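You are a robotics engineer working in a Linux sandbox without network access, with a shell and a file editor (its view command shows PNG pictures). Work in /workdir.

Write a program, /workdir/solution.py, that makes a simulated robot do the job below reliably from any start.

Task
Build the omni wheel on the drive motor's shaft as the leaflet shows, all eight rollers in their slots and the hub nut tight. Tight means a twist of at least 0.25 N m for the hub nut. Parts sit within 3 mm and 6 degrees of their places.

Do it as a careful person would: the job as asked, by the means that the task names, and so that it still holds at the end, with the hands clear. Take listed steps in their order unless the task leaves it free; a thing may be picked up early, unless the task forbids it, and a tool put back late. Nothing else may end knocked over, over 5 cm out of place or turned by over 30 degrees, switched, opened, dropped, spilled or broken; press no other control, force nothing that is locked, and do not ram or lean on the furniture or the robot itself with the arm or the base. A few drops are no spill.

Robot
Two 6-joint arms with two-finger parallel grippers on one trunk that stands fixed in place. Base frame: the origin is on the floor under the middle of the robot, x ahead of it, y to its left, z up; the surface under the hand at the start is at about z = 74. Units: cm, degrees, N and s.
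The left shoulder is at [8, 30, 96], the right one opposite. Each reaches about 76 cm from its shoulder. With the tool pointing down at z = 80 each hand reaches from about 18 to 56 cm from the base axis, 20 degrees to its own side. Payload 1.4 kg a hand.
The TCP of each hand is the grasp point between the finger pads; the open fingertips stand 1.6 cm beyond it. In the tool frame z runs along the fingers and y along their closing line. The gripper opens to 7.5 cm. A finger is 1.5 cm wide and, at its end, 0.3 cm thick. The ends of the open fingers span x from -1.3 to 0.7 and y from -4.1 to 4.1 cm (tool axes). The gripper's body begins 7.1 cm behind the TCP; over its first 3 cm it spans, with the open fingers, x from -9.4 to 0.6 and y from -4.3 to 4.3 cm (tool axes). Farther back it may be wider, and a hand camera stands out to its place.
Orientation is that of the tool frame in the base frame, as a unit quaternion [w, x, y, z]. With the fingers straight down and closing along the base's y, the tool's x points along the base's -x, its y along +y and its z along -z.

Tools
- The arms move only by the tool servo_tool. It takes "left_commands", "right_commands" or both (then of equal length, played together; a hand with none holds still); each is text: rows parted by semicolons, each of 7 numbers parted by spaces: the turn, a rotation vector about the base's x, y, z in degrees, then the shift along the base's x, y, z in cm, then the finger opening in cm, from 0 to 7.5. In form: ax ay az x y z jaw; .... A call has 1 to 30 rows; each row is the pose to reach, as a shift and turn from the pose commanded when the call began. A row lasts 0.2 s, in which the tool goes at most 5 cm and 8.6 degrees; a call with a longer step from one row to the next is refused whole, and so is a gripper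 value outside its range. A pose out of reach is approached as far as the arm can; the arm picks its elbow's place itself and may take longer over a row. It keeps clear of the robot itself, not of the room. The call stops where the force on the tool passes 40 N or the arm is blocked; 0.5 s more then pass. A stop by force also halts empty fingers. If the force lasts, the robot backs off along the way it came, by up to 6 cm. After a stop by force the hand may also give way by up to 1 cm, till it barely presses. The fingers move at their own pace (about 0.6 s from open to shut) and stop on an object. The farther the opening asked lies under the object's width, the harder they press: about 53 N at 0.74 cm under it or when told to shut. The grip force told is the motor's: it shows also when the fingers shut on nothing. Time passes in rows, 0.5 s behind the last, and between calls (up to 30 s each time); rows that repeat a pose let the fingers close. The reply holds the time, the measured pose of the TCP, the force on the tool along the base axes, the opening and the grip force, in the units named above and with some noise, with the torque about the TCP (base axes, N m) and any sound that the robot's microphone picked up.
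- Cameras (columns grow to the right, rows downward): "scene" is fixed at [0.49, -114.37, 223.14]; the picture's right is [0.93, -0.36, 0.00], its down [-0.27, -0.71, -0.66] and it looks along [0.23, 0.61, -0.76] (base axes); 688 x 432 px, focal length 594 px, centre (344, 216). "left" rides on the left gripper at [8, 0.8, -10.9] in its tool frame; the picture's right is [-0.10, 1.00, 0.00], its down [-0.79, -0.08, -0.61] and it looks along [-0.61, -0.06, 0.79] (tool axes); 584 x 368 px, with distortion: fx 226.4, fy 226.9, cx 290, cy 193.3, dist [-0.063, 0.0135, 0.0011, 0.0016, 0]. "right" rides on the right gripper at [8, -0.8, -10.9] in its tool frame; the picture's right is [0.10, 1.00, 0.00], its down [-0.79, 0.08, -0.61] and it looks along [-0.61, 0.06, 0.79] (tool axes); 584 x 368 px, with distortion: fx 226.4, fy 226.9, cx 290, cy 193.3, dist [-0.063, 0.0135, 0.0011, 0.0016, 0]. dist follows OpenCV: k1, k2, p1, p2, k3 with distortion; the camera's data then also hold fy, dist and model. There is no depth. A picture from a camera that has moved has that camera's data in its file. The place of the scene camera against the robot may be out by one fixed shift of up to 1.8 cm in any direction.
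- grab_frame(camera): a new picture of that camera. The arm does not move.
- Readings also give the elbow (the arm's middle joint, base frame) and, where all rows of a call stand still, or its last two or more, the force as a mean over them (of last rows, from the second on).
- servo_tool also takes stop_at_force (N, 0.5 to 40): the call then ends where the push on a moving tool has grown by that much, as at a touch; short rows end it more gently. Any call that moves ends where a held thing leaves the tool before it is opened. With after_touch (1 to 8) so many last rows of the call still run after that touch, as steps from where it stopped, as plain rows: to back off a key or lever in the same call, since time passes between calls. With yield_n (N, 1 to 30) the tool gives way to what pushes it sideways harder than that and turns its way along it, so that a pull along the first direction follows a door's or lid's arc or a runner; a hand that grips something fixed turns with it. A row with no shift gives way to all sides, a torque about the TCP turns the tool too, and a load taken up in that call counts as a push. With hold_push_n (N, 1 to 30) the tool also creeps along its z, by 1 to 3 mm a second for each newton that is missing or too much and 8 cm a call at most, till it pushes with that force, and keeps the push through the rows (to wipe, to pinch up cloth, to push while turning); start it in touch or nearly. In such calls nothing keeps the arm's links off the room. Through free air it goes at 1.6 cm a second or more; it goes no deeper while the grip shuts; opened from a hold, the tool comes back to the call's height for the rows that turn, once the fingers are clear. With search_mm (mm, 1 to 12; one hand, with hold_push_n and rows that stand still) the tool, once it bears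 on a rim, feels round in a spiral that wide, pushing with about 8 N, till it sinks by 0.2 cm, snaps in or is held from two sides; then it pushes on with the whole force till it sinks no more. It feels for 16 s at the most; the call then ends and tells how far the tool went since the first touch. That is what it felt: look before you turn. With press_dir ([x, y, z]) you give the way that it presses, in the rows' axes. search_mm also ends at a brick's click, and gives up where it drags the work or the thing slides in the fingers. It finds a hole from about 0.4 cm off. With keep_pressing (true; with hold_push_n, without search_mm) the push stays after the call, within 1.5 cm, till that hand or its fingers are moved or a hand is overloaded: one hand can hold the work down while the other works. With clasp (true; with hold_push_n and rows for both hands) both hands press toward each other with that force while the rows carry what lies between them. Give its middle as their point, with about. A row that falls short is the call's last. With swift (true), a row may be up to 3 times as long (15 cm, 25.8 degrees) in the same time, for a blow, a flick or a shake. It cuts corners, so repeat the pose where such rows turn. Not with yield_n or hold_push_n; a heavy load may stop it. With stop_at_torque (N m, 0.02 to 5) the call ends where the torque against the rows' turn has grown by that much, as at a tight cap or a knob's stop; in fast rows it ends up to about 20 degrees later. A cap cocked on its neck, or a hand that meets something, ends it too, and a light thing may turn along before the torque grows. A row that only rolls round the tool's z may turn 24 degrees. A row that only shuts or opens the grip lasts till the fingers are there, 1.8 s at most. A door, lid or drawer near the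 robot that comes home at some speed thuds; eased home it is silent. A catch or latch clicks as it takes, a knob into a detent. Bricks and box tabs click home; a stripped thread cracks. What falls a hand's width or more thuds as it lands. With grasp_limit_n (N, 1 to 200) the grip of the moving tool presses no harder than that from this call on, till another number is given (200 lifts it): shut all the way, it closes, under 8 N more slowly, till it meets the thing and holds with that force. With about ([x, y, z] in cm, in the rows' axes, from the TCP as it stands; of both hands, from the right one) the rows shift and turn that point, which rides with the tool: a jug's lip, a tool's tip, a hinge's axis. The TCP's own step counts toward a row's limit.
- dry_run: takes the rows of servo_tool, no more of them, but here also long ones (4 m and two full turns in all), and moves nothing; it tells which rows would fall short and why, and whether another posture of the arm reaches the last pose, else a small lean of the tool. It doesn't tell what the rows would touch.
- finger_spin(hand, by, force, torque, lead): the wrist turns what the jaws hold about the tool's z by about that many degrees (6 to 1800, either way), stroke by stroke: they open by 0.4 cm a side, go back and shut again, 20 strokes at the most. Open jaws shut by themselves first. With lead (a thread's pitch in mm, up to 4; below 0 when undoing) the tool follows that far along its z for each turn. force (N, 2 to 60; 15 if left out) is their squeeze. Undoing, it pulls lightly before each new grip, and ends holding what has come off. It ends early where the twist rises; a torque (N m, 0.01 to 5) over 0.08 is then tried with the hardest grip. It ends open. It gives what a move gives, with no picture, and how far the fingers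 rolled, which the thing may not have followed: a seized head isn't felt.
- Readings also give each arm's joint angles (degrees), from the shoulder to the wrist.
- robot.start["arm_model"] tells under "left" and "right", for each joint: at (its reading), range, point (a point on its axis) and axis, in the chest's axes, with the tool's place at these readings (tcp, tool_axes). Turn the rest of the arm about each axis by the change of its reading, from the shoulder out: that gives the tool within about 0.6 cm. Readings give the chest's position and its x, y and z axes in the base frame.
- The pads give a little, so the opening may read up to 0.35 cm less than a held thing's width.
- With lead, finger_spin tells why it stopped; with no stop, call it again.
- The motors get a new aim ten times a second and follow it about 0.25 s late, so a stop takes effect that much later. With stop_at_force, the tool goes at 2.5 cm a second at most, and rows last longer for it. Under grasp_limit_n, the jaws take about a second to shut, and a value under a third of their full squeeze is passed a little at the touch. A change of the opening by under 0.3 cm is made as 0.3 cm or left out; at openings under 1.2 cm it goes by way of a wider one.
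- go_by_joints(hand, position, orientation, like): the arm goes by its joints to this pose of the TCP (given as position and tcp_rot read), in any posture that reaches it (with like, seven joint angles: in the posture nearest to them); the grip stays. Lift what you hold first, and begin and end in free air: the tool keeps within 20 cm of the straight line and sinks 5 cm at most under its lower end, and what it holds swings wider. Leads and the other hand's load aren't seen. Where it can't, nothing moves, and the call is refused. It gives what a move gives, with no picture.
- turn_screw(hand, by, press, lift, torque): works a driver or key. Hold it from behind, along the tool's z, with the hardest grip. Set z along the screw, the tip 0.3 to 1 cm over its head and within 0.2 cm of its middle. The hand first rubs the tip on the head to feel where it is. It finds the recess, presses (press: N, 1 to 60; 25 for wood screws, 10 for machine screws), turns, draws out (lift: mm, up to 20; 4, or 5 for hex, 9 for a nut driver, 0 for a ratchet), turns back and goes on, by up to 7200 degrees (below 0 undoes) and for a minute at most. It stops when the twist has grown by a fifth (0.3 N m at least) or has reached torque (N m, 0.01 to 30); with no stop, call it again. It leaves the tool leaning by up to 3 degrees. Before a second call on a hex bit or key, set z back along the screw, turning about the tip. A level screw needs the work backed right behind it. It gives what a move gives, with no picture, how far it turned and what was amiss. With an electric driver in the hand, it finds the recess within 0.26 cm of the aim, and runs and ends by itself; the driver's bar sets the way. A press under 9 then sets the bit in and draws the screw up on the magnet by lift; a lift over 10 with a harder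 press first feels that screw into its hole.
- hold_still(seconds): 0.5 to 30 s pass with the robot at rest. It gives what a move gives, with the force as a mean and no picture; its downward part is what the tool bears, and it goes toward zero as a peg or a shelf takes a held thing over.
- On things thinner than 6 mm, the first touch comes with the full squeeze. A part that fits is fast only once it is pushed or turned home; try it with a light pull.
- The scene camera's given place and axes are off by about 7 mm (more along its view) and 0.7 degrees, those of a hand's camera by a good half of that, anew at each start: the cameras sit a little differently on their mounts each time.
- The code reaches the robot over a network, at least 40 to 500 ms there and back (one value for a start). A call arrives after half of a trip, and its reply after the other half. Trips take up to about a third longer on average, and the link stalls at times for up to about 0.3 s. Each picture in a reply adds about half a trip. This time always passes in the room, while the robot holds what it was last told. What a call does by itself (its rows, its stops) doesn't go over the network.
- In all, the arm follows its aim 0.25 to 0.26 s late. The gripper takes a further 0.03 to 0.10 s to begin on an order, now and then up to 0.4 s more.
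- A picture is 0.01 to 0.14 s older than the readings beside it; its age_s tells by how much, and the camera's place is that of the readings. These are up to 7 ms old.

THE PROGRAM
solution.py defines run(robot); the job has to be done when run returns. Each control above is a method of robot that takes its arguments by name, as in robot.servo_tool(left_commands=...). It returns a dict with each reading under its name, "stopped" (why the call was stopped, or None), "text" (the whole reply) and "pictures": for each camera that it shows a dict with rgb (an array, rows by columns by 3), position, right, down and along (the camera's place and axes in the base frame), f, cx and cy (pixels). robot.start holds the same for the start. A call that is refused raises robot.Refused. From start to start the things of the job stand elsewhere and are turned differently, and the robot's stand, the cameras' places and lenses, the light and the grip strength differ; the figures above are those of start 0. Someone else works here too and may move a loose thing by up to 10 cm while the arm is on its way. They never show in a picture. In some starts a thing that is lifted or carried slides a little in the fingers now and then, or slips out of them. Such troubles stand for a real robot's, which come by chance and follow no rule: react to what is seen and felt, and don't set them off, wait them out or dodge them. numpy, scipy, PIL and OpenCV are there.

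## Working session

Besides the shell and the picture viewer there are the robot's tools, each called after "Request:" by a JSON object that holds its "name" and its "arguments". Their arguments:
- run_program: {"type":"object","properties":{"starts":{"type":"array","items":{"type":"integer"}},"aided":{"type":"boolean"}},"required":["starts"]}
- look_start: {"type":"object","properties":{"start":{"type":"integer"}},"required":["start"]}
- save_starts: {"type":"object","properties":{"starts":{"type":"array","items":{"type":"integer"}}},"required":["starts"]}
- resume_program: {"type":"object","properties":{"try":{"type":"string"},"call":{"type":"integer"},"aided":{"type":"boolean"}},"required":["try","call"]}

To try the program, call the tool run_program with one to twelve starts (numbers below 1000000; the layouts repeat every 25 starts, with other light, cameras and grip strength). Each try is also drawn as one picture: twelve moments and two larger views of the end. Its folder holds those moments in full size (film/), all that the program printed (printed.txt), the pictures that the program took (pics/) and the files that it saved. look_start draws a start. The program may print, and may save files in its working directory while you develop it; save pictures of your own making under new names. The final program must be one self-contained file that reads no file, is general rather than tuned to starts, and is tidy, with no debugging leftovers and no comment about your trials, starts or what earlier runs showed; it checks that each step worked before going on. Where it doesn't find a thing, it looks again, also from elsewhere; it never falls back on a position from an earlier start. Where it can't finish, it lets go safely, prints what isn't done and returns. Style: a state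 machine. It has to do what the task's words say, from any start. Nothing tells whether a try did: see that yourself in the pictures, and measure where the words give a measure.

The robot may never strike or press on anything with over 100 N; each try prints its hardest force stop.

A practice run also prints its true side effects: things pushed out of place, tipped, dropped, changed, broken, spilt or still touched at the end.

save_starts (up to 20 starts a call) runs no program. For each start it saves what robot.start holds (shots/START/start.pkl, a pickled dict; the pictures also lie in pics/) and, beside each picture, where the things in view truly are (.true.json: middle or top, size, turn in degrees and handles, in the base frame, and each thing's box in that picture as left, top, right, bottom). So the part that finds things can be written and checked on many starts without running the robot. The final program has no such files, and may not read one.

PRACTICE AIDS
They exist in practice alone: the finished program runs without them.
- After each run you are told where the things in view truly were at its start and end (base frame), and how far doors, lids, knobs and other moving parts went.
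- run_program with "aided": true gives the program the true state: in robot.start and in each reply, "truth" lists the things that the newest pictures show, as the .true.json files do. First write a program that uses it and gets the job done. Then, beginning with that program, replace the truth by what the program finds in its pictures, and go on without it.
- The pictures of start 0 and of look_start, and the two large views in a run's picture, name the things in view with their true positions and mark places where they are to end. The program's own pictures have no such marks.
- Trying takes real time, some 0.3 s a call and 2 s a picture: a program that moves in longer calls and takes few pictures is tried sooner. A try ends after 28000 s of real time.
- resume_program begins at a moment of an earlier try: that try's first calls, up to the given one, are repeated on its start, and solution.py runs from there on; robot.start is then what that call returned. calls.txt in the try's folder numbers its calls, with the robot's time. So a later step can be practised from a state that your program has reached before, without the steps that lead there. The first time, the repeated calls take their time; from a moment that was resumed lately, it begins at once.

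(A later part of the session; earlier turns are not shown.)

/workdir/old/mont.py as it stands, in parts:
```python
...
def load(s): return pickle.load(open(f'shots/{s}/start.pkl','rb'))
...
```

View /workdir/start0/pics/000_scene.png

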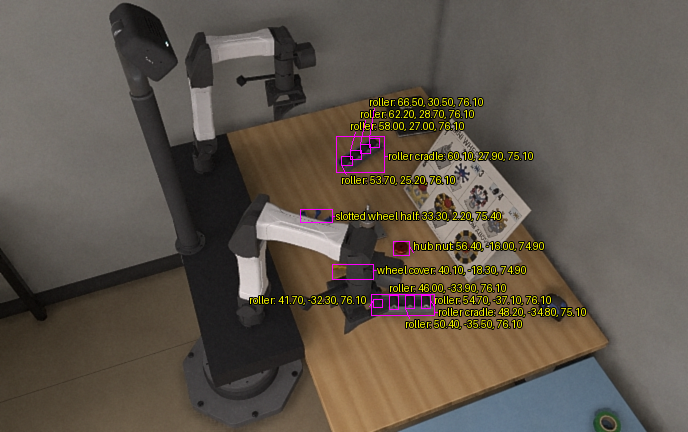

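```bash
cd /workdir && ls runs | tail -30; ls tmp | head -80; nproc; free -g; cat runs/019_start6/dev.txt | head -150
```

```text
002_start1
004_start3
005_start6
006_start6
007_start18
007_start23
007_start3
008_start11
008_start13
008_start6
009_start0
010_start0
011_start0
012_start7
013_start1
013_start16
013_start17
013_start2
013_start5
013_start9
014_start0
015_start6
016_start6
017_start6
018_start6
019_start6
020_start6
021_start6
022_start6
023_start6
bl.py
cal5.pkl
dev.txt
m.png
m1.py
m2.py
o.py
pl.py
t1.py
t2.py
t3.py
t4.py
t5.py
z.py
2
               total        used        free      shared  buff/cache   available
Mem:               3           0           3           0           0           3
Swap:              0           0           0
SURVEY @0 t=0
  motor [43.94 14.60 74.00] -1.2
  cradle [48.34 -26.66 74.00] 102.0
  cradle [40.85 46.91 74.00] 76.0
  slotted half [30.20 22.57 74.00] 81.9
  cover [33.35 3.90 74.00] 35.2
  hub nut [48.39 -7.58 74.00] 0.5
 err [-0.63 0.17 0.82 -0.95 -0.15 -2.43 -0.35 0.04 0.33 -0.06 0.03 -0.31] [0.23 -0.04 0.55]
 err [-1.31 2.85 -1.97 5.19 0.07 2.04 0.35 -0.04 0.42 0.08 0.02 -0.47] [0.08 0.23 -0.43]
CHOOSE @41 t=86
 job left slotted half [30.20 22.57 74.00] -> half cost 0.0 lean 15 tilts 0 0
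FETCH @41 t=86
   sweep 42  f[0.70 -0.50 0.50] w4.22
   truth [30.8, 22.7, 75.4] yaw -97.0 tilt 0
   fit 43 slotted half q0.87 n305 b-0.02 [-0.46 0.94 -0.18 -0.27 -0.20 0.12]
   glide 44  f[-0.10 -0.40 0.90] w4.22
   truth [30.8, 22.7, 75.4] yaw -97.0 tilt 0
   fit 45 slotted half q0.93 n316 b-0.03 [0.01 -0.09 -0.01 0.10 0.04 0.02]
   glide 46  f[-0.20 0.30 1.20] w4.22
   trim 48  f[0.30 -0.50 0.50] w4.22
   set_jaw 49  f[-0.10 -0.60 3.20] w2.52
   glide 50  f[0.20 0.50 -1.40] w2.52
   truth [30.7, 22.7, 78.0] yaw -97.0 tilt 0
   fit 51 slotted half q0.94 n313 b0.05 [-0.08 0.06 -0.49 -0.00 0.11 -0.01]
CARRY @51 t=100
   sweep 52  off[0.21 0.34 7.55] rot[0.35 -0.62 0.91] f[-0.30 -0.60 0.10] w2.52
   truth [44.5, 15.1, 90.7] yaw -180.0 tilt 1
   fit 53 slotted half q0.82 n312 b-0.08 [-0.06 -0.01 -0.09 -0.01 -0.03 0.02]
   fit 53 motor q0.75 n96 b0.06 [-0.26 -0.25 0.29 0.08 0.19 0.09]
   glide 54  off[-0.02 -0.13 6.31] rot[0.02 0.08 -0.14] f[-0.10 -0.50 0.20] w2.52
SEAT @54 t=107
   glide 55  off[-0.08 -0.13 5.34] rot[-0.02 -0.02 -0.18] f[0.10 -1.00 0.60] w2.52
   truth [44.4, 14.9, 88.6] yaw 180.0 tilt 1
   fit 56 slotted half q0.85 n311 b-0.11 [-0.02 0.16 -0.01 -0.00 0.00 -0.00]
   fit 56 motor q0.76 n81 b-0.14 [0.12 -0.04 0.02 -0.11 -0.02 0.02]
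   glide 57  off[-0.07 0.11 3.21] rot[-3.29 -3.53 -0.33] f[2.10 -1.60 -0.10] w2.52
   truth [44.3, 15.3, 86.4] yaw -180.0 tilt 6
   fit 58 slotted half q0.88 n310 b-0.11 [0.01 -0.07 -0.02 0.00 -0.00 -0.00]
   fit 58 motor q0.76 n89 b-0.30 [-0.13 -0.45 -0.38 0.04 -0.08 0.16]
   bear 59  off[-0.11 0.19 2.40] rot[-3.34 -3.50 0.03] f[1.30 -1.10 0.20] w2.52
   bear 60  off[0.06 -0.20 2.44] rot[-4.21 -3.80 0.34] f[-2.80 2.60 0.40] w2.52
   relax 61  off[0.09 -0.20 2.48] rot[-4.21 -3.87 0.35] f[-0.20 0.00 0.20] w2.52
   glide 62  off[-0.02 -0.00 3.12] rot[-3.76 -3.90 0.05] f[0.30 -0.30 -1.80] w2.52
   truth [44.2, 15.2, 86.4] yaw -180.0 tilt 6
   fit 63 slotted half q0.87 n314 b-0.10 [-0.03 0.06 -0.00 -0.00 -0.00 -0.00]
   fit 63 motor q0.75 n88 b-0.11 [-0.00 -0.20 -0.15 0.15 -0.11 -0.01]
   bear 64  off[-0.28 0.29 2.36] rot[-3.09 -2.94 -0.08] f[-1.30 0.00 3.20] w2.52
   bear 65  off[0.07 -0.09 2.50] rot[-3.59 -3.76 0.00] f[-4.10 4.20 0.70] w2.52
   relax 66  off[0.12 -0.11 2.52] rot[-3.60 -3.77 0.00] f[-0.60 -0.70 -0.20] w2.52
   glide 67  off[-0.17 0.00 3.21] rot[-3.38 -3.18 0.01] f[0.90 0.50 -1.50] w2.52
   truth [44.2, 15.1, 86.5] yaw 180.0 tilt 6
   fit 68 slotted half q0.88 n312 b-0.09 [0.04 -0.01 0.05 -0.00 0.00 0.00]
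   fit 68 motor q0.75 n87 b-0.19 [-0.07 0.08 0.08 -0.02 -0.03 -0.00]
   trim 75 FALSE off[-0.02 0.11 3.42] rot[-3.38 -3.92 0.13] f[1.50 -1.40 -0.80] w2.52
   truth [44.4, 15.1, 86.8] yaw -180.0 tilt 6
   fit 76 slotted half q0.85 n308 b-0.07 [-0.06 -0.10 0.02 0.00 -0.00 0.00]
   fit 76 motor q0.77 n90 b-0.25 [0.08 -0.01 0.03 -0.12 0.12 0.00]
   trim 81  off[-0.12 0.09 3.20] rot[-3.42 -3.76 0.15] f[1.60 -1.10 -0.10] w2.52
   truth [44.2, 15.2, 86.6] yaw -180.0 tilt 6
   fit 82 slotted half q0.86 n311 b-0.09 [0.03 0.08 0.01 -0.00 0.00 -0.00]
   fit 82 motor q0.75 n89 b-0.10 [0.00 -0.01 0.07 0.11 0.00 -0.04]
   bear 83  off[-0.27 0.19 2.39] rot[-3.27 -3.12 0.08] f[-0.40 -0.20 2.10] w2.52
   bear 84  off[0.02 -0.14 2.18] rot[-3.88 -3.04 0.07] f[-2.90 3.30 -1.30] w2.52
   bear 85  off[-0.01 0.18 -0.21] rot[0.18 0.69 0.25] f[0.50 0.30 7.60] w2.52
   truth [44.5, 15.0, 83.2] yaw -180.0 tilt 1
   fit 86 slotted half q0.90 n317 b-0.05 [0.01 -0.02 0.02 0.00 0.00 -0.00]
RELEASE @86 t=155
   relax 87  off[0.05 0.16 -0.08] rot[0.12 0.50 0.28] f[0.40 -0.50 0.50] w2.52
   set_jaw 88  f[0.20 -0.40 -0.30] w3.84
   glide 89  f[0.60 0.80 -1.20] w3.84
   truth [44.5, 15.0, 83.2] yaw -180.0 tilt 0 off[0.00 0.00 0.00]
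   fit 90 slotted half q0.92 n314 b-0.05 [-0.07 1.30 0.20 0.12 0.10 -0.07]
CHOOSE @90 t=161
 job left roller [47.54 45.24 76.10] -> 0 cost 0.0 lean 15 tilts 0 3
FETCH @90 t=161
   sweep 91  f[0.90 0.50 1.20] w3.54
   truth [47.6, 45.7, 76.1] yaw -103.0 tilt 15 off[30.70 2.90 -6.55]
   fit 92 cradle q0.83 n272 b-0.46 [-0.09 0.62 0.12 -0.14 -0.05 0.10]
   glide 93  f[-0.20 1.00 0.30] w3.54
   truth [47.6, 45.7, 76.1] yaw -103.0 tilt 15 off[30.70 2.90 -6.55]
   fit 94 cradle q0.83 n284 b-0.45 [0.04 0.01 0.05 -0.05 0.03 -0.02]
   glide 95  f[-0.20 0.00 0.40] w3.54
   trim 101  f[-1.40 -0.90 0.00] w3.54
   set_jaw 102  f[-1.90 -0.30 0.50] w2.41
   glide 103  f[0.20 1.10 -2.10] w2.41
   truth [47.6, 45.6, 78.4] yaw -103.0 tilt 15 off[30.60 2.90 -4.25]
   fit 104 roller q1.00 n29 b-0.21 [-1.63 0.43 0.53 0.03 0.15 0.17]
CARRY @104 t=192
   sweep 105  off[0.41 -0.22 4.08] rot[-0.85 -0.60 0.61] f[-1.50 -0.20 -0.30] w2.41
   truth [50.7, 15.3, 86.7] yaw 91.0 tilt 19 off[0.30 -0.20 4.05]
   fit 106 roller q0.96 n27 b-0.29 [-0.18 0.00 0.16 0.00 -0.02 -0.01]
   fit 106 slotted half q0.66 n266 b-0.07 [0.09 -0.30 0.28 0.09 -0.02 -0.15]
   glide 107  off[0.05 -0.20 2.91] rot[-0.72 0.11 0.21] f[0.40 1.00 0.70] w2.41
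SEAT @107 t=201
   glide 108  off[-0.02 -0.02 1.68] rot[0.34 6.38 -0.07] f[3.10 -0.70 -0.30] w2.41
   truth [50.7, 15.0, 84.2] yaw 90.0 tilt 21 off[0.00 -0.20 1.55]
   fit 109 roller q1.00 n27 b-0.27 [-0.20 -0.01 -0.16 -0.01 -0.04 -0.02]
   fit 109 slotted half q0.62 n260 b-0.04 [0.04 -0.22 -0.09 -0.03 -0.07 0.10]
   glide 110  off[0.04 -0.11 1.91] rot[0.10 6.84 0.54] f[2.40 -0.50 -0.50] w2.41
   trim 117 FALSE off[-0.22 -0.03 1.97] rot[0.02 7.21 0.36] f[1.80 -0.70 -0.60] w2.41
   truth [50.6, 14.8, 84.6] yaw 91.0 tilt 21 off[-0.20 -0.10 1.95]
   fit 118 roller q1.00 n29 b-0.21 [0.11 -0.01 -0.04 0.00 0.01 -0.00]
   fit 118 slotted half q0.64 n270 b0.04 [0.03 0.06 -0.05 -0.04 0.02 -0.02]
   trim 120  off[-0.13 -0.03 1.98] rot[0.14 7.08 0.49] f[3.40 -0.90 -0.50] w2.41
   truth [50.5, 14.8, 84.6] yaw 91.0 tilt 21 off[-0.20 0.00 1.95]
   fit 121 roller q1.00 n28 b-0.22 [-0.02 -0.00 -0.03 -0.00 -0.01 -0.00]
   fit 121 slotted half q0.66 n267 b-0.04 [0.00 0.04 -0.02 -0.02 -0.02 0.02]
   bear 122  off[-0.01 0.21 1.13] rot[0.37 6.89 -0.03] f[-0.20 0.40 0.30] w2.41
   bear 123  off[0.45 0.19 1.00] rot[0.43 6.11 0.21] f[-1.90 -2.20 0.10] w2.41
   bear 124  off[0.24 -0.02 -0.16] rot[0.41 -0.21 0.21] f[0.50 -0.90 3.90] w2.41
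   truth [50.5, 15.2, 82.6] yaw 91.0 tilt 19 off[0.10 -0.00 -0.15]
   fit 125 roller q0.68 n14 b-0.06 [0.63 -0.01 0.39 0.00 -0.02 -0.04]
RELEASE @125 t=224
   relax 126  off[0.25 0.08 -0.12] rot[0.45 -0.85 0.61] f[-0.80 -0.30 0.40] w2.41
   set_jaw 127  f[0.10 0.60 0.70] w3.13
   glide 128  f[-0.90 -1.00 -0.20] w3.13
   truth [50.5, 15.3, 82.6] yaw 92.0 tilt 15 off[-0.01 -0.01 -0.05]
   fit 129 slotted half q0.67 n297 b-0.03 [-0.06 0.07 2.44 0.01 -0.01 0.04]
CHOOSE @129 t=229
 job left roller [42.91 46.34 76.16] -> 1 cost 0.0 lean 15 tilts 0 3
FETCH @129 t=229
   sweep 130  f[1.00 0.60 0.10] w3.64
   truth [43.3, 46.6, 76.1] yaw -103.0 tilt 15 off[22.04 -16.68 -6.55]
   fit 131 cradle q0.88 n237 b-0.39 [0.12 -0.10 -0.19 0.11 -0.02 0.01]
   glide 132  f[0.60 0.70 1.00] w3.64
   truth [43.3, 46.6, 76.1] yaw -103.0 tilt 15 off[22.04 -16.68 -6.55]
   fit 133 cradle q0.89 n250 b-0.45 [0.04 0.08 -0.02 -0.08 -0.01 -0.00]
   glide 134  f[-0.10 0.60 0.60] w3.64
   trim 137  f[-0.50 0.20 0.30] w3.64
   set_jaw 138  f[-0.90 -0.50 2.20] w2.41
   glide 139  f[0.10 0.40 -0.60] w2.41
   truth [43.0, 46.5, 78.4] yaw -103.0 tilt 16 off[22.19 -16.41 -4.25]
   fit 140 roller q0.93 n28 b-0.19 [-2.11 0.52 -0.19 0.00 0.06 0.05]
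CARRY @140 t=259
   sweep 141  off[0.31 -0.06 3.56] rot[-0.45 -0.53 0.62] f[-0.90 -0.10 -1.40] w2.41
   truth [48.4, 19.4, 86.2] yaw 138.0 tilt 19 off[0.05 0.12 3.55]
   fit 142 roller q0.89 n28 b-0.21 [0.13 0.14 -0.30 -0.01 0.01 0.00]
   fit 142 slotted half q0.78 n273 b-0.02 [-0.09 0.29 0.01 0.01 0.14 -0.10]
   glide 143  off[-0.20 0.02 2.73] rot[-0.61 0.27 -0.22] f[-0.10 -0.20 0.70] w2.41
SEAT @143 t=266
   glide 144  off[-0.10 -0.10 2.01] rot[-0.09 6.66 -0.21] f[1.80 -0.70 0.30] w2.41
   truth [49.0, 19.5, 84.5] yaw 138.0 tilt 21 off[-0.33 -0.36 1.85]
   fit 145 roller q1.00 n28 b-0.22 [-0.18 -0.19 0.03 0.02 -0.02 -0.01]
   fit 145 slotted half q0.70 n279 b0.11 [0.23 -0.11 -0.23 -0.18 -0.12 0.07]
   glide 146  off[-0.18 -0.03 2.05] rot[0.32 7.28 0.36] f[2.70 0.40 -0.20] w2.41
   trim 152  off[-0.07 0.04 2.09] rot[0.29 7.01 0.36] f[1.40 0.10 -0.20] w2.41
   truth [48.6, 19.3, 84.7] yaw 138.0 tilt 22 off[-0.17 0.06 2.05]
   fit 153 roller q0.97 n29 b-0.21 [0.01 0.02 0.01 0.00 -0.01 -0.00]
   fit 153 slotted half q0.73 n274 b0.16 [-0.02 -0.20 -0.14 0.09 -0.02 0.02]
   trim 159  off[-0.14 -0.02 2.01] rot[0.16 7.19 0.75] f[2.60 -0.60 0.20] w2.41
```

```bash
cd /workdir && sed -n 150,2000p runs/019_start6/dev.txt | grep -v -E "^   fit .*(cradle)" | grep -E "SEAT|RELEASE|bear|relax|job|truth.*off\[-?[0-9]\.[0-9]+ -?[0-9]\.[0-9]+ -?[01]\.[0-9]+\]" | cut -c1-110 | head -170
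```

```text
   truth [48.8, 19.2, 84.6] yaw 139.0 tilt 21 off[-0.39 0.00 1.95]
   bear 161  off[0.17 0.07 1.10] rot[0.14 6.45 -0.07] f[-0.60 1.00 1.60] w2.41
   bear 162  off[0.36 0.05 0.99] rot[-0.05 6.08 0.04] f[3.40 -1.30 0.50] w2.41
   bear 163  off[0.14 -0.11 -0.09] rot[-0.07 -0.23 0.14] f[0.00 -0.50 2.60] w2.41
   truth [48.5, 19.4, 82.6] yaw 138.0 tilt 19 off[0.08 0.05 -0.05]
RELEASE @164 t=293
   relax 165  off[0.08 -0.13 -0.02] rot[-0.10 -0.64 0.05] f[-1.80 -0.60 -0.10] w2.41
   truth [48.5, 19.4, 82.6] yaw 138.0 tilt 15 off[-0.03 0.05 -0.05]
 job left roller [38.48 47.42 76.22] -> 2 cost 0.0 lean 15 tilts 0 3
SEAT @186 t=337
   truth [44.5, 20.9, 84.5] yaw -179.0 tilt 20 off[-0.21 0.10 1.85]
   bear 198  off[0.40 -0.00 0.79] rot[-0.27 5.80 -0.10] f[-1.00 0.40 0.80] w2.41
   bear 199  off[0.40 0.00 0.85] rot[-0.23 5.88 -0.03] f[3.20 0.20 -1.00] w2.41
   bear 200  off[0.23 0.05 -0.05] rot[-0.37 -0.66 0.03] f[0.00 0.20 3.00] w2.41
   truth [44.2, 21.0, 82.6] yaw -178.0 tilt 19 off[0.09 -0.01 -0.05]
RELEASE @201 t=358
   relax 202  off[0.18 0.09 0.03] rot[-0.24 -1.00 -0.13] f[-0.70 0.10 1.50] w2.41
   truth [44.2, 21.0, 82.6] yaw -177.0 tilt 15 off[-0.01 -0.01 -0.05]
 job left roller [34.07 48.48 76.24] -> 3 cost 0.0 lean 15 tilts 0 3
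SEAT @222 t=399
   bear 240  off[0.00 -0.24 1.15] rot[-0.29 6.73 0.05] f[-0.30 0.00 1.40] w2.41
   bear 241  off[0.32 -0.14 1.05] rot[-0.27 6.16 -0.22] f[-0.60 1.80 0.30] w2.41
   bear 242  off[0.09 0.02 -0.16] rot[-0.02 -0.21 -0.30] f[1.00 0.90 6.50] w2.41
   truth [40.1, 19.1, 82.6] yaw -132.0 tilt 18 off[0.11 -0.01 -0.15]
RELEASE @243 t=425
   relax 244  off[0.11 -0.01 -0.11] rot[-0.08 -0.38 -0.30] f[-0.70 1.10 2.80] w2.41
   truth [40.2, 19.1, 82.6] yaw -133.0 tilt 15 off[-0.07 0.06 -0.05]
 job right roller [55.09 -25.22 76.10] -> 5 cost 0.1 lean 15 tilts 0 6
SEAT @260 t=466
   truth [40.3, 10.5, 84.0] yaw 136.0 tilt 14 off[0.10 -0.15 1.35]
   bear 286  off[-0.25 -0.15 0.93] rot[-0.44 7.34 0.57] f[-2.30 -3.40 -0.40] w2.41
   bear 287  off[0.33 -0.06 0.98] rot[-0.32 6.86 -0.04] f[-1.90 0.10 -1.30] w2.41
   bear 288  off[0.19 -0.11 -0.38] rot[-0.50 -0.08 0.19] f[-0.10 1.70 3.30] w2.41
   truth [40.4, 10.6, 82.7] yaw 136.0 tilt 12 off[0.11 -0.01 0.05]
RELEASE @289 t=502
   relax 290  off[0.20 -0.01 -0.14] rot[-0.10 0.71 -0.03] f[-0.10 0.20 -0.30] w2.41
   truth [40.4, 10.7, 82.7] yaw 136.0 tilt 38 off[0.04 0.06 0.05]
 job right roller [50.85 -26.55 75.79] -> 4 cost 0.2 lean 20 tilts 0 6
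SEAT @311 t=544
   truth [38.6, 14.8, 84.5] yaw -89.0 tilt 24 off[0.10 0.10 1.85]
   truth [38.5, 15.1, 84.6] yaw -89.0 tilt 25 off[-0.20 0.00 1.95]
   bear 332  off[0.23 -0.25 1.29] rot[-0.40 6.46 -0.05] f[-2.00 -1.60 1.30] w2.41
   bear 333  off[0.36 -0.25 1.24] rot[-0.39 6.07 0.18] f[-1.20 0.80 2.50] w2.41
   relax 334  off[0.30 -0.19 1.40] rot[-0.23 6.22 0.18] f[-0.10 1.00 0.80] w2.41
   truth [38.2, 14.6, 84.1] yaw -89.0 tilt 23 off[0.18 -0.31 1.45]
   truth [38.4, 14.9, 84.6] yaw -88.0 tilt 24 off[-0.11 -0.10 1.95]
   bear 342  off[0.10 -0.06 1.19] rot[-0.18 6.29 -0.02] f[-0.50 -0.30 0.70] w2.41
   bear 343  off[0.22 -0.10 1.06] rot[-0.12 6.15 -0.08] f[0.60 3.40 0.10] w2.41
   bear 344  off[0.62 0.04 1.26] rot[-0.14 -0.68 -0.83] f[-1.70 -1.30 6.90] w2.41
   truth [38.6, 14.0, 84.1] yaw -89.0 tilt 22 off[1.00 0.10 1.35]
   relax 346  off[0.68 0.08 1.55] rot[0.12 -0.94 -0.84] f[-1.10 0.40 2.60] w2.41
   truth [38.6, 15.0, 84.6] yaw -88.0 tilt 24 off[0.21 0.10 1.95]
   truth [38.6, 15.3, 84.6] yaw -93.0 tilt 24 off[-0.09 0.09 1.95]
   truth [38.4, 15.4, 84.6] yaw -92.0 tilt 24 off[-0.19 -0.11 1.95]
   truth [38.4, 15.2, 84.4] yaw -93.0 tilt 24 off[0.01 -0.10 1.75]
   bear 375  off[-0.01 -0.16 1.25] rot[-0.66 6.78 -0.05] f[-1.20 -2.50 0.90] w2.41
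   bear 376  off[0.54 -0.13 0.82] rot[-1.11 5.84 -0.18] f[-0.10 1.40 2.00] w2.41
   bear 377  off[0.22 0.12 0.26] rot[-0.16 -0.08 -0.59] f[-1.00 0.60 2.60] w2.41
   truth [38.5, 15.0, 82.9] yaw -93.0 tilt 22 off[0.00 0.00 0.15]
RELEASE @378 t=630
   relax 379  off[0.14 0.18 0.41] rot[0.03 -0.01 -0.51] f[0.30 0.60 1.30] w2.41
   truth [38.5, 15.0, 82.6] yaw -90.0 tilt 15 off[0.10 0.00 -0.05]
 job right roller [46.29 -27.31 75.80] -> 6 cost 0.1 lean 15 tilts 0 6
SEAT @400 t=668
   truth [44.7, 8.7, 84.4] yaw 178.0 tilt 14 off[0.20 -0.30 1.75]
   bear 409  off[-0.24 -0.39 0.94] rot[-0.77 -6.34 0.08] f[0.00 0.20 0.40] w2.41
   bear 410  off[-0.36 -0.17 0.95] rot[-0.50 -6.13 0.14] f[1.10 -1.90 0.90] w2.41
   bear 411  off[-0.33 -0.19 0.28] rot[-0.65 0.39 0.05] f[-1.30 -0.50 3.30] w2.41
   truth [44.2, 8.6, 83.3] yaw 179.0 tilt 11 off[-0.08 -0.41 0.65]
RELEASE @412 t=686
   relax 413  off[-0.37 -0.15 0.47] rot[-0.50 1.61 0.10] f[0.60 0.10 1.00] w2.41
   truth [44.2, 8.6, 83.2] yaw 179.0 tilt 15 off[-0.08 -0.41 0.55]
 job right roller [41.82 -28.18 75.95] -> 7 cost 1.0 lean 25 tilts 0 9
SEAT @434 t=723
   truth [48.8, 10.9, 84.5] yaw 42.0 tilt 22 off[0.25 0.06 1.85]
   truth [48.6, 10.7, 84.4] yaw 44.0 tilt 22 off[-0.04 0.06 1.75]
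   bear 458  off[-0.29 -0.12 0.89] rot[-0.25 -6.24 -0.11] f[0.60 0.20 0.10] w2.45
   bear 459  off[-0.33 -0.10 0.89] rot[-0.24 -6.16 -0.09] f[1.20 0.00 0.70] w2.41
   bear 460  off[-0.12 -0.11 0.24] rot[-0.03 0.14 -0.10] f[-2.40 -0.90 0.60] w2.41
   truth [48.6, 10.4, 83.2] yaw 44.0 tilt 20 off[-0.14 -0.16 0.55]
RELEASE @461 t=757
   relax 462  off[-0.08 -0.11 -0.09] rot[-0.04 0.28 0.14] f[0.40 1.10 0.50] w2.41
   truth [48.5, 10.6, 82.6] yaw 43.0 tilt 15 off[-0.08 0.05 -0.05]
 job left cover [33.35 3.90 74.00] -> cover cost 0.0 lean 15 tilts 0 0
SEAT @480 t=792
   bear 483  off[-0.49 0.24 1.54] rot[-3.50 -3.03 -0.07] f[-1.90 -0.20 3.20] w5.07
   bear 484  off[0.09 -0.11 1.17] rot[-3.95 -3.61 0.36] f[-3.10 3.50 -0.10] w5.07
   bear 485  off[0.12 0.08 0.45] rot[-0.38 -0.31 0.48] f[-1.70 1.00 9.70] w5.07
   truth [44.5, 15.0, 84.5] yaw -92.0 tilt 1 off[0.00 0.00 0.55]
   relax 487  off[0.13 0.04 0.56] rot[-0.55 -0.37 0.60] f[0.90 0.80 2.60] w5.07
   bear 490  off[-0.37 0.29 1.55] rot[-3.39 -3.03 -0.05] f[-0.60 1.00 4.10] w5.07
   bear 491  off[0.04 -0.13 1.21] rot[-4.32 -3.55 0.51] f[-3.50 3.10 -0.90] w5.07
   bear 492  off[0.05 0.21 -0.14] rot[0.20 0.12 0.30] f[-0.20 -1.50 10.00] w5.07
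   truth [44.5, 15.0, 83.9] yaw -91.0 tilt 0 off[-0.00 0.00 0.05]
RELEASE @493 t=820
   relax 494  off[0.08 0.18 0.04] rot[0.15 0.28 0.22] f[-0.10 -0.40 1.40] w5.07
   truth [44.5, 15.0, 83.9] yaw -91.0 tilt 0 off[-0.00 0.00 0.05]
 job left hub nut [48.39 -7.58 74.00] -> nut cost 0.2 lean 25 tilts 0 0
```

```bash
cd /workdir && cat runs/022_start6/printed.txt | cut -c1-200 | head -60; ls runs/022_start6 | head -30; python3 -c "
import pickle
C=pickle.load(open('runs/022_start6/calls.pkl','rb'))
for n,(a,k,o) in enumerate(C):
    if a=='servo_tool' and o.get('stopped'): print(n,o['text'][:1500]); break
print([k for k in C[-1][2]])
T=[c for c in C if c[0]=='grab_frame'][-1][2]['truth']
print(T)
"
```

```text
off[-0.54 0.19 1.78] rot[-2.51 -1.95 -0.23] f[-1.90 1.40 4.50] w4.69 [(83.2, 179.0), (87.6, -90.0)]
off[-0.14 -0.15 1.46] rot[-3.06 -2.37 -0.21] f[-2.30 2.50 -1.20] w4.69 [(83.2, 179.0), (87.1, -90.0)]
off[-0.08 0.05 0.66] rot[-0.51 0.33 0.15] f[-1.00 0.80 5.30] w4.69 [(83.2, 179.0), (86.4, -89.0)]
5.619567482986462 -130.0 85.0
0 541 True w 4.73 4.73 7.4 y-95 tot 180 [(83.2, 179.0), (86.4, -89.0)] [(83.2, 179.0), (86.4, 91.0)] [ 0.06 -0.01  0.1 ] [-1.7  0.3 -0.2] z0.54
1 546 True w 4.73 4.73 14.6 y-95 tot 360 [(83.2, 179.0), (86.4, 91.0)] [(83.2, 179.0), (86.3, -89.0)] [0.05 0.09 0.05] [-1.4  0.8 -0.5] z0.39
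2 551 True w 4.73 4.73 15.4 y-95 tot 539 [(83.2, 179.0), (86.3, -89.0)] [(83.2, 179.0), (86.2, 91.0)] [-0.01  0.06  0.09] [-2.3  0.8  0.5] z0.33
3 556 True w 4.73 4.73 14.8 y-95 tot 719 [(83.2, 179.0), (86.2, 91.0)] [(83.2, 179.0), (86.2, -88.0)] [-0.01  0.15  0.08] [-0.5  1.   0.6] z0.34
4 564 True w 4.73 4.73 14.5 y-95 tot 899 [(83.2, 179.0), (86.2, -89.0)] [(83.2, 179.0), (86.1, 91.0)] [ 0.03 -0.22  0.07] [-2.3  0.3  0.1] z0.30
5 569 True w 4.73 4.73 14.8 y-95 tot 1079 [(83.2, 179.0), (86.1, 91.0)] [(83.2, 179.0), (86.0, -90.0)] [-0.01 -0.08  0.06] [-2.  -0.1  0.3] z0.13
6 574 True w 4.73 4.73 14.6 y-95 tot 1259 [(83.2, 179.0), (86.0, -90.0)] [(83.2, 179.0), (86.0, 90.0)] [ 0.01 -0.09  0.06] [-2.5 -0.3  0. ] z0.16
7 579 True w 4.73 4.73 14.4 y-95 tot 1439 [(83.2, 179.0), (86.0, 90.0)] [(83.2, 179.0), (85.9, -89.0)] [ 0.03 -0.08  0.05] [-1.5  0.4 -1.2] z0.04
8 584 True w 4.73 4.73 15.2 y-95 tot 1619 [(83.2, 179.0), (85.9, -89.0)] [(83.2, 179.0), (85.9, 90.0)] [ 0.   -0.19  0.05] [-2.1  0.9  0.3] z0.03
9 590 True w 4.73 4.73 14.2 y-95 tot 1799 [(83.2, 179.0), (85.9, 90.0)] [(83.2, 179.0), (85.8, -90.0)] [ 0.03 -0.19  0.06] [-2.9  0.   0.4] z0.03
10 595 True w 4.73 4.73 14.3 y-95 tot 1979 [(83.2, 179.0), (85.8, -90.0)] [(83.2, 179.0), (85.7, 90.0)] [0.03 0.07 0.09] [-0.7  0.2  0. ] z-0.11
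11 600 True w 4.73 4.73 14.6 y-94 tot 2158 [(83.2, 179.0), (85.7, 90.0)] [(83.2, 179.0), (85.7, -89.0)] [ 0.04 -0.07  0.13] [-1.1  0.5  0.5] z-0.21
12 607 False w 4.73 4.62 10.9 y62 tot 2181 [(83.2, 179.0), (85.7, -89.0)] [(83.2, 179.0), (85.7, -104.0)] [ 0.   -0.01 -0.11] [-1.4  0.  -0.1] z0.01
stopped in row 5 (left hand): the torque grew by the amount asked; the commanded pose is now the measured one
mounted ['half', 0, 1, 2, 3, 5, 4, 6, 7, 'cover'] real 98 s
calls.pkl
calls.txt
dev.txt
film
film.png
pics
printed.txt
s0607_tighten.pkl
solution.py
v0530.jpg
v0532.jpg
79 time: 1108.2
left_position: [44.51, 14.67, 86.75]
left_tcp_rot: [0.072, -0.515, 0.854, 0.039]
left_wrist_force: [-1.4, 0.0, -0.1]
left_torque: [0.0, -0.01, -0.11]
left_width: 4.62
left_gripper_force: 10.9
left_joint angles: [19.4, 34.5, 0.0, 84.2, 59.6, 99.2, 81.5]
left_elbow: [22.0, 24.4, 117.79]
right_position: [24.83, -48.06, 99.42]
right_tcp_rot: [0.055, 0.387, 0.92, -0.023]
right_wrist_force: [-0.8, -0.4, -0.3]
right_torque: [0.01, -0.02, -0.02]
right_width: 3.13
right_gripper_force: 0.1
right_joint angles: [-43.9, 1.0, 0.0, 99.6, 72.7, 90.2, 1.6]
right_elbow: [7.78, -31.7, 122.41]
left joints allow a turn about the tool's z of: [210.0, -30.0]
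chest position: [-0.01, -0.02, 96.01]
chest axes: [[1.0, 0.0, 0.0], [0.0, 1.0, 0.0], [0.0, 0.0, 1.0]]
stopped in row 5 (left hand): the torque grew by the amount asked; the commanded pose is now the measured one
['stopped', 'text', 'time', 'left_position', 'left_tcp_rot', 'left_wrist_force', 'left_torque', 'left_width', 'left_gripper_force', 'left_joint angles', 'left_elbow', 'right_position', 'right_tcp_rot', 'right_wrist_force', 'right_torque', 'right_width', 'right_gripper_force', 'right_joint angles', 'right_elbow', "left joints allow a turn about the tool's z of", 'chest position', 'chest axes', 'stopped in row 5 (left hand)', 'truth', 'pictures']
[{'name': 'slotted wheel half', 'centre': [44.5, 15.0, 83.2], 'size': [13.3, 13.3, 2.8], 'yaw': 179.0, 'tilt': 0, 'foot_top_z': [81.8, 84.6]}, {'name': 'wheel cover', 'centre': [44.5, 15.0, 83.9], 'size': [13.3, 13.3, 1.8], 'yaw': -91.0, 'tilt': 0, 'foot_top_z': [83.0, 84.8]}, {'name': 'roller', 'centre': [40.3, 19.4, 82.6], 'size': [4.3, 2.6, 2.6], 'yaw': -136.0, 'tilt': 15, 'foot_top_z': [81.1, 84.2]}, {'name': 'roller', 'centre': [44.6, 21.0, 82.6], 'size': [4.3, 2.6, 2.6], 'yaw': 179.0, 'tilt': 15, 'foot_top_z': [81.1, 84.2]}, {'name': 'roller', 'centre': [48.8, 19.2, 82.6], 'size': [4.3, 2.6, 2.6], 'yaw': 134.0, 'tilt': 15, 'foot_top_z': [81.1, 84.2]}, {'name': 'roller', 'centre': [48.6, 10.7, 82.6], 'size': [4.3, 2.6, 2.6], 'yaw': 44.0, 'tilt': 15, 'foot_top_z': [81.1, 84.2]}, {'name': 'roller', 'centre': [44.4, 9.0, 82.6], 'size': [4.3, 2.6, 2.6], 'yaw': 179.0, 'tilt': 15, 'foot_top_z': [81.1, 84.2]}, {'name': 'roller', 'centre': [38.5, 15.2, 82.6], 'size': [4.3, 2.6, 2.6], 'yaw': -91.0, 'tilt': 15, 'foot_top_z': [81.1, 84.2]}, {'name': 'roller', 'centre': [40.2, 10.9, 82.6], 'size': [4.3, 2.6, 2.6], 'yaw': 134.0, 'tilt':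 45, 'foot_top_z': [80.8, 84.5]}, {'name': 'hub nut', 'centre': [44.4, 15.2, 88.3], 'size': [4.8, 4.8, 1.8], 'yaw': -88.0, 'tilt': 3, 'foot_top_z': [87.3, 89.4]}, {'name': 'wheel leaflet', 'centre': [76.8, 9.1, 87.3], 'size': [42.0, 19.3, 26.5], 'yaw': -88.0, 'tilt': 0, 'foot_top_z': [74.0, 100.5]}, {'name': 'link', 'centre': [34.0, -71.0, 75.9], 'size': [8.4, 1.3, 0.8], 'yaw': -90.0, 'tilt': 0, 'foot_top_z': [75.5, 76.3]}, {'name': 'roller cradle', 'centre': [40.9, 47.0, 75.1], 'size': [6.2, 18.0, 2.3], 'yaw': -102.0, 'tilt': 0, 'foot_top_z': [74.0, 76.3]}, {'name': 'parts board', 'centre': [39.7, -71.0, 74.8], 'size': [13.0, 17.0, 1.7], 'yaw': -90.0, 'tilt': 0, 'foot_top_z': [74.0, 75.7]}, {'name': 'roller cradle', 'centre': [49.5, -25.8, 75.1], 'size': [6.2, 18.0, 2.3], 'yaw': -77.0, 'tilt': 0, 'foot_top_z': [74.0, 76.3]}]
```

```bash
cd /workdir && cat runs/022_start6/solution.py; cat runs/023_start6/printed.txt | cut -c1-140 | head -24; ls old; ls shots/0/pics; python3 - <<'E'
import json
for s in (0,3,7,12):
    for t in json.load(open(f'shots/{s}/pics/000_scene.true.json'))['things']:
        if t['name'] in('wheel leaflet',) or 'motor' in t['name']: print(s,t['name'],t['centre'],t['size'],t['yaw'])
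E
```

```text
import sys
sys.path.insert(0,'/workdir')
import dev
from dev import *
def tr(b):
    T=[t for t in STATE['last'].get('truth',[]) if t['name'] in('hub nut','slotted wheel half')]
    return [(t['centre'][2],t['yaw']) for t in T]
def body(b):
    job=b.job; arm,part,way=job.arm,job.part,job.handling
    point=part.grip[:3,3]; down=np.array([0,0,-1.]); drag=-job.slope
    b.align(way.entry + 0.65, way.slant, way.aside, 0.1)
    arm.bear(point, [(b.over_seat(way.entry, way.slant, way.aside), 1.5 * down)]); print(where(arm),tr(b))
    arm.bear(point, [(b.over_seat(way.entry, way.slant), 1.5 * down + way.drag * drag)]); print(where(arm),tr(b))
    arm.bear(point, [(b.over_seat(way.entry - 0.4), 2 * down + drag), (b.over_seat(0.8), 3 * down)]); print(where(arm),tr(b))
    h=b.offset()[2]
    if h>1.3: return
    arm.relax(); arm.held=None; arm.set_jaw(5.8)
    S=b.seat_pose('nut'); grip=pinch(10.,1.15,tip_inset(10.,.8))
    yaws=np.arange(-360,360,5.); room=arm.room(arm.joints(S@shift(0,0,h)@rot(2,yaws)@grip)); now=heading(inv(S)@arm.pose@inv(grip))
    ok=yaws[(room>5)&(abs(yaws-now)<170)]; print(now,ok.min(),ok.max())
    at=lambda y,h:S@shift(0,0,h)@rot(2,y)@grip
    hi,lo=ok.max(),ok.max()-180; y=now; tot=0
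    for k in range(16):
        arm.sweep(list(arm.joints(at(np.linspace(y,hi,14)[1:],h))),rest=2)
        arm.trim(at(hi,h)[:3,3],np.zeros(3),.15,.15)
        arm.set_jaw(0,grasp_limit_n=12); w=arm.width; t0=tr(b)
        Q=arm.joints(at(np.linspace(hi,lo,29),h)); aims=[arm.lead(a,c) for a,c in zip(Q,Q[1:])]
        done=arm.play(aims,2,stop_at_torque=.25)
        y=now+wrap(heading(inv(S)@arm.pose@inv(grip))-now); tot+=hi-y
        print(k,STATE['n'],done,'w',w,arm.width,arm.squeeze,'y%.0f tot %.0f'%(y,tot),t0,tr(b),arm.torque,arm.force,'z%.2f'%(arm.pose@inv(grip)@inv(shift(0,0,S[2,3])))[2,3])
        if not done:
            print(STATE['last']['stopped']); b.dbg=(S,grip,h,y); snapshot(b,'tighten'); break
        arm.set_jaw(5.8); h=max(0,h-.06)
def run(robot): dev.run(robot,'/workdir/runs/021_start6/s0528_engage.pkl',body)
4.56 50.5
2 0.1 4.56 [0.03 0.08 0.17] [-0.5  0.2  0.1] [(83.2, 179.0), (85.7, -104.0)] []
4 0.9 4.56 [0.27 0.42 0.36] [ 3.4 -2.4  1. ] [(83.2, 179.0), (85.7, -105.0)] []
6 2.6 4.56 [0.26 0.49 0.43] [ 1.5 -1.1  3. ] [(83.2, 179.0), (85.7, -106.0)] []
8 4.2 4.56 [0.31 0.23 0.51] [-0.9 -1.5 -0.7] [(83.2, 179.0), (85.7, -108.0)] []
10 5.7 4.56 [0.12 0.18 0.55] [ 0.5 -0.4  2. ] [(83.2, 179.0), (85.7, -109.0)] []
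12 7.3 4.56 [0.19 0.34 0.63] [ 1.3 -1.6  0.2] [(83.2, 179.0), (85.7, -111.0)] []
14 8.9 4.56 [0.34 0.23 0.7 ] [-0.5 -0.7  0.4] [(83.2, 179.0), (85.7, -112.0)] []
16 10.5 4.56 [0.11 0.13 0.75] [-1.6 -0.2 -3.1] [(83.2, 179.0), (85.7, -114.0)] []
18 12.3 4.56 [0.3  0.16 0.86] [ 0.4 -1.   2.9] [(83.2, 179.0), (85.7, -116.0)] []
20 13.8 4.56 [0.19 0.12 0.95] [-2.8 -0.1  1.7] [(83.2, 179.0), (85.7, -117.0)] []
22 15.0 4.56 [0.   0.07 0.96] [ 0.5 -0.2 -0.1] [(83.2, 179.0), (85.7, -118.0)] []
24 16.5 4.56 [0.32 0.28 1.03] [-1.3 -0.3  2.8] [(83.2, 179.0), (85.7, -120.0)] []
26 18.1 4.56 [0.09 0.12 1.16] [ 0.5 -1.  -2. ] [(83.2, 179.0), (85.7, -121.0)] []
28 19.5 4.56 [0.04 0.02 1.24] [-0.9  0.1  2. ] [(83.2, 179.0), (85.7, -123.0)] []
30 21.1 4.56 [0.12 0.14 1.27] [ 0.2 -1.2 -2.1] [(83.2, 179.0), (85.7, -124.0)] []
32 22.5 4.59 [0.03 0.03 1.46] [-1.2 -0.2  3.4] [(83.2, 179.0), (85.7, -125.0)] []
34 25.4 4.59 [-0.04 -0.02  1.24] [ 0.9 -0.3 -3.4] [(83.2, 179.0), (85.7, -126.0)] []
36 28.6 4.62 [0.07 0.09 1.08] [-0.1 -0.4  3.2] [(83.2, 179.0), (85.7, -126.0)] []
38 29.8 4.66 [-0.15 -0.03  1.15] [-2.   1.   1.3] [(83.2, 179.0), (85.7, -126.0)] []
40 30.8 4.66 [0.08 0.09 1.27] [ 2.9 -1.5 -0.3] [(83.2, 179.0), (85.7, -127.0)] []
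mounted ['half', 0, 1, 2, 3, 5, 4, 6, 7, 'cover'] real 28 s
cal.py
cal2.py
cal3.py
cal4.py
cal5.py
cal6.py
cal7.py
kin.py
lay.py
mont.py
ortho.py
vis.py
000_left.json
000_left.png
000_left.true.json
000_right.json
000_right.png
000_right.true.json
000_scene.json
000_scene.png
000_scene.true.json
```

```bash
cd /workdir && grep -n -A22 "SEAT @400" runs/019_start6/dev.txt | cut -c1-130; grep -n -B14 -A3 "bear 332" runs/019_start6/dev.txt | cut -c1-130; cat sheet.py
```

```text
415:SEAT @400 t=668
416-   glide 401  off[0.12 -0.03 1.82] rot[-0.11 -6.65 -0.36] f[2.80 2.10 0.60] w2.41
417-   truth [44.7, 8.7, 84.4] yaw 178.0 tilt 14 off[0.20 -0.30 1.75]
418-   fit 402 roller q0.94 n29 b-0.09 [0.00 -0.27 -0.17 0.03 0.00 -0.01]
419-   fit 402 slotted half q0.82 n365 b-0.06 [0.05 0.16 0.47 -0.29 0.30 0.14]
420-   glide 403  off[-0.05 0.01 1.74] rot[0.01 -6.85 -0.25] f[1.40 0.70 -1.60] w2.41
421-   trim 407  off[0.14 -0.00 2.14] rot[0.18 -6.98 0.12] f[0.20 1.60 -1.40] w2.41
422-   truth [44.4, 9.0, 84.8] yaw 179.0 tilt 14 off[-0.10 0.00 2.15]
423-   fit 408 roller q0.96 n29 b-0.06 [0.01 -0.18 -0.18 0.01 -0.00 -0.00]
424-   fit 408 slotted half q0.84 n355 b-0.09 [-0.04 -0.20 -0.16 0.08 -0.10 -0.03]
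425-   bear 409  off[-0.24 -0.39 0.94] rot[-0.77 -6.34 0.08] f[0.00 0.20 0.40] w2.41
426-   bear 410  off[-0.36 -0.17 0.95] rot[-0.50 -6.13 0.14] f[1.10 -1.90 0.90] w2.41
427-   bear 411  off[-0.33 -0.19 0.28] rot[-0.65 0.39 0.05] f[-1.30 -0.50 3.30] w2.41
428-   truth [44.2, 8.6, 83.3] yaw 179.0 tilt 11 off[-0.08 -0.41 0.65]
429-   fit 412 roller q0.69 n15 b-0.03 [0.04 1.18 -0.03 -0.06 0.00 0.03]
430-RELEASE @412 t=686
431-   relax 413  off[-0.37 -0.15 0.47] rot[-0.50 1.61 0.10] f[0.60 0.10 1.00] w2.41
432-   set_jaw 414  f[0.50 1.20 0.60] w3.13
433-   glide 415  f[2.50 2.60 -0.30] w3.13
434-   truth [44.2, 8.6, 83.2] yaw 179.0 tilt 15 off[-0.08 -0.41 0.55]
435-   fit 416 slotted half q0.78 n405 b-0.13 [0.18 0.05 -1.37 -0.18 0.26 0.10]
436-CHOOSE @416 t=692
437- job right roller [41.82 -28.18 75.95] -> 7 cost 1.0 lean 25 tilts 0 9
333-   fit 313 roller q0.96 n28 b-0.18 [0.46 0.00 -0.04 -0.00 0.04 -0.01]
334-   fit 313 slotted half q0.88 n343 b0.08 [0.01 -0.09 0.07 -0.15 0.21 0.00]
335-   trim 320 FALSE off[-0.22 -0.06 2.19] rot[-0.25 7.89 0.11] f[1.00 0.60 -1.10] w2.41
336-   truth [38.4, 14.9, 84.7] yaw -89.0 tilt 24 off[-0.01 -0.10 2.05]
337-   fit 321 roller q0.95 n28 b-0.17 [-0.19 -0.02 0.11 -0.00 -0.01 0.01]
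338-   fit 321 slotted half q0.84 n359 b0.06 [0.06 0.12 0.14 -0.12 0.10 0.02]
339-   trim 322  off[-0.12 0.02 2.16] rot[-0.16 7.66 0.13] f[0.60 2.00 -0.50] w2.41
340-   truth [38.4, 14.9, 84.7] yaw -89.0 tilt 24 off[-0.01 -0.10 2.05]
341-   fit 323 roller q0.97 n29 b-0.18 [-0.05 -0.00 0.03 0.00 -0.02 0.01]
342-   fit 323 slotted half q0.87 n354 b0.08 [0.04 -0.02 0.04 0.01 0.01 -0.01]
343-   trim 330 FALSE off[-0.26 0.05 1.99] rot[0.16 8.05 0.19] f[1.80 0.60 0.30] w2.41
344-   truth [38.5, 15.1, 84.6] yaw -89.0 tilt 25 off[-0.20 0.00 1.95]
345-   fit 331 roller q0.97 n28 b-0.18 [0.06 0.01 -0.09 0.00 0.00 -0.00]
346-   fit 331 slotted half q0.87 n358 b0.06 [-0.07 -0.01 -0.04 -0.01 0.00 -0.02]
347:   bear 332  off[0.23 -0.25 1.29] rot[-0.40 6.46 -0.05] f[-2.00 -1.60 1.30] w2.41
348-   bear 333  off[0.36 -0.25 1.24] rot[-0.39 6.07 0.18] f[-1.20 0.80 2.50] w2.41
349-   relax 334  off[0.30 -0.19 1.40] rot[-0.23 6.22 0.18] f[-0.10 1.00 0.80] w2.41
350-   glide 335  off[0.29 -0.19 1.54] rot[-0.25 6.20 0.18] f[0.00 -0.70 -1.10] w2.41
import sys,cv2,numpy as np
def sheet(ims,out='tmp/m.png',cols=3,scale=1,labels=None):
    o=[]
    for i,im in enumerate(ims):
        im=cv2.resize(np.ascontiguousarray(im),None,fx=scale,fy=scale,interpolation=cv2.INTER_CUBIC if scale>1 else cv2.INTER_AREA)
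        cv2.putText(im,str(labels[i]) if labels else str(i),(4,18),0,0.6,(255,0,255),2); o.append(im)
    H=max(i.shape[0] for i in o);W=max(i.shape[1] for i in o)
    o=[np.pad(i,((0,H-i.shape[0]),(0,W-i.shape[1]),(0,0))) for i in o]
    while len(o)%cols:o.append(np.zeros_like(o[0]))
    M=np.vstack([np.hstack(o[i:i+cols]) for i in range(0,len(o),cols)])
    cv2.imwrite(out,M[...,::-1])
```

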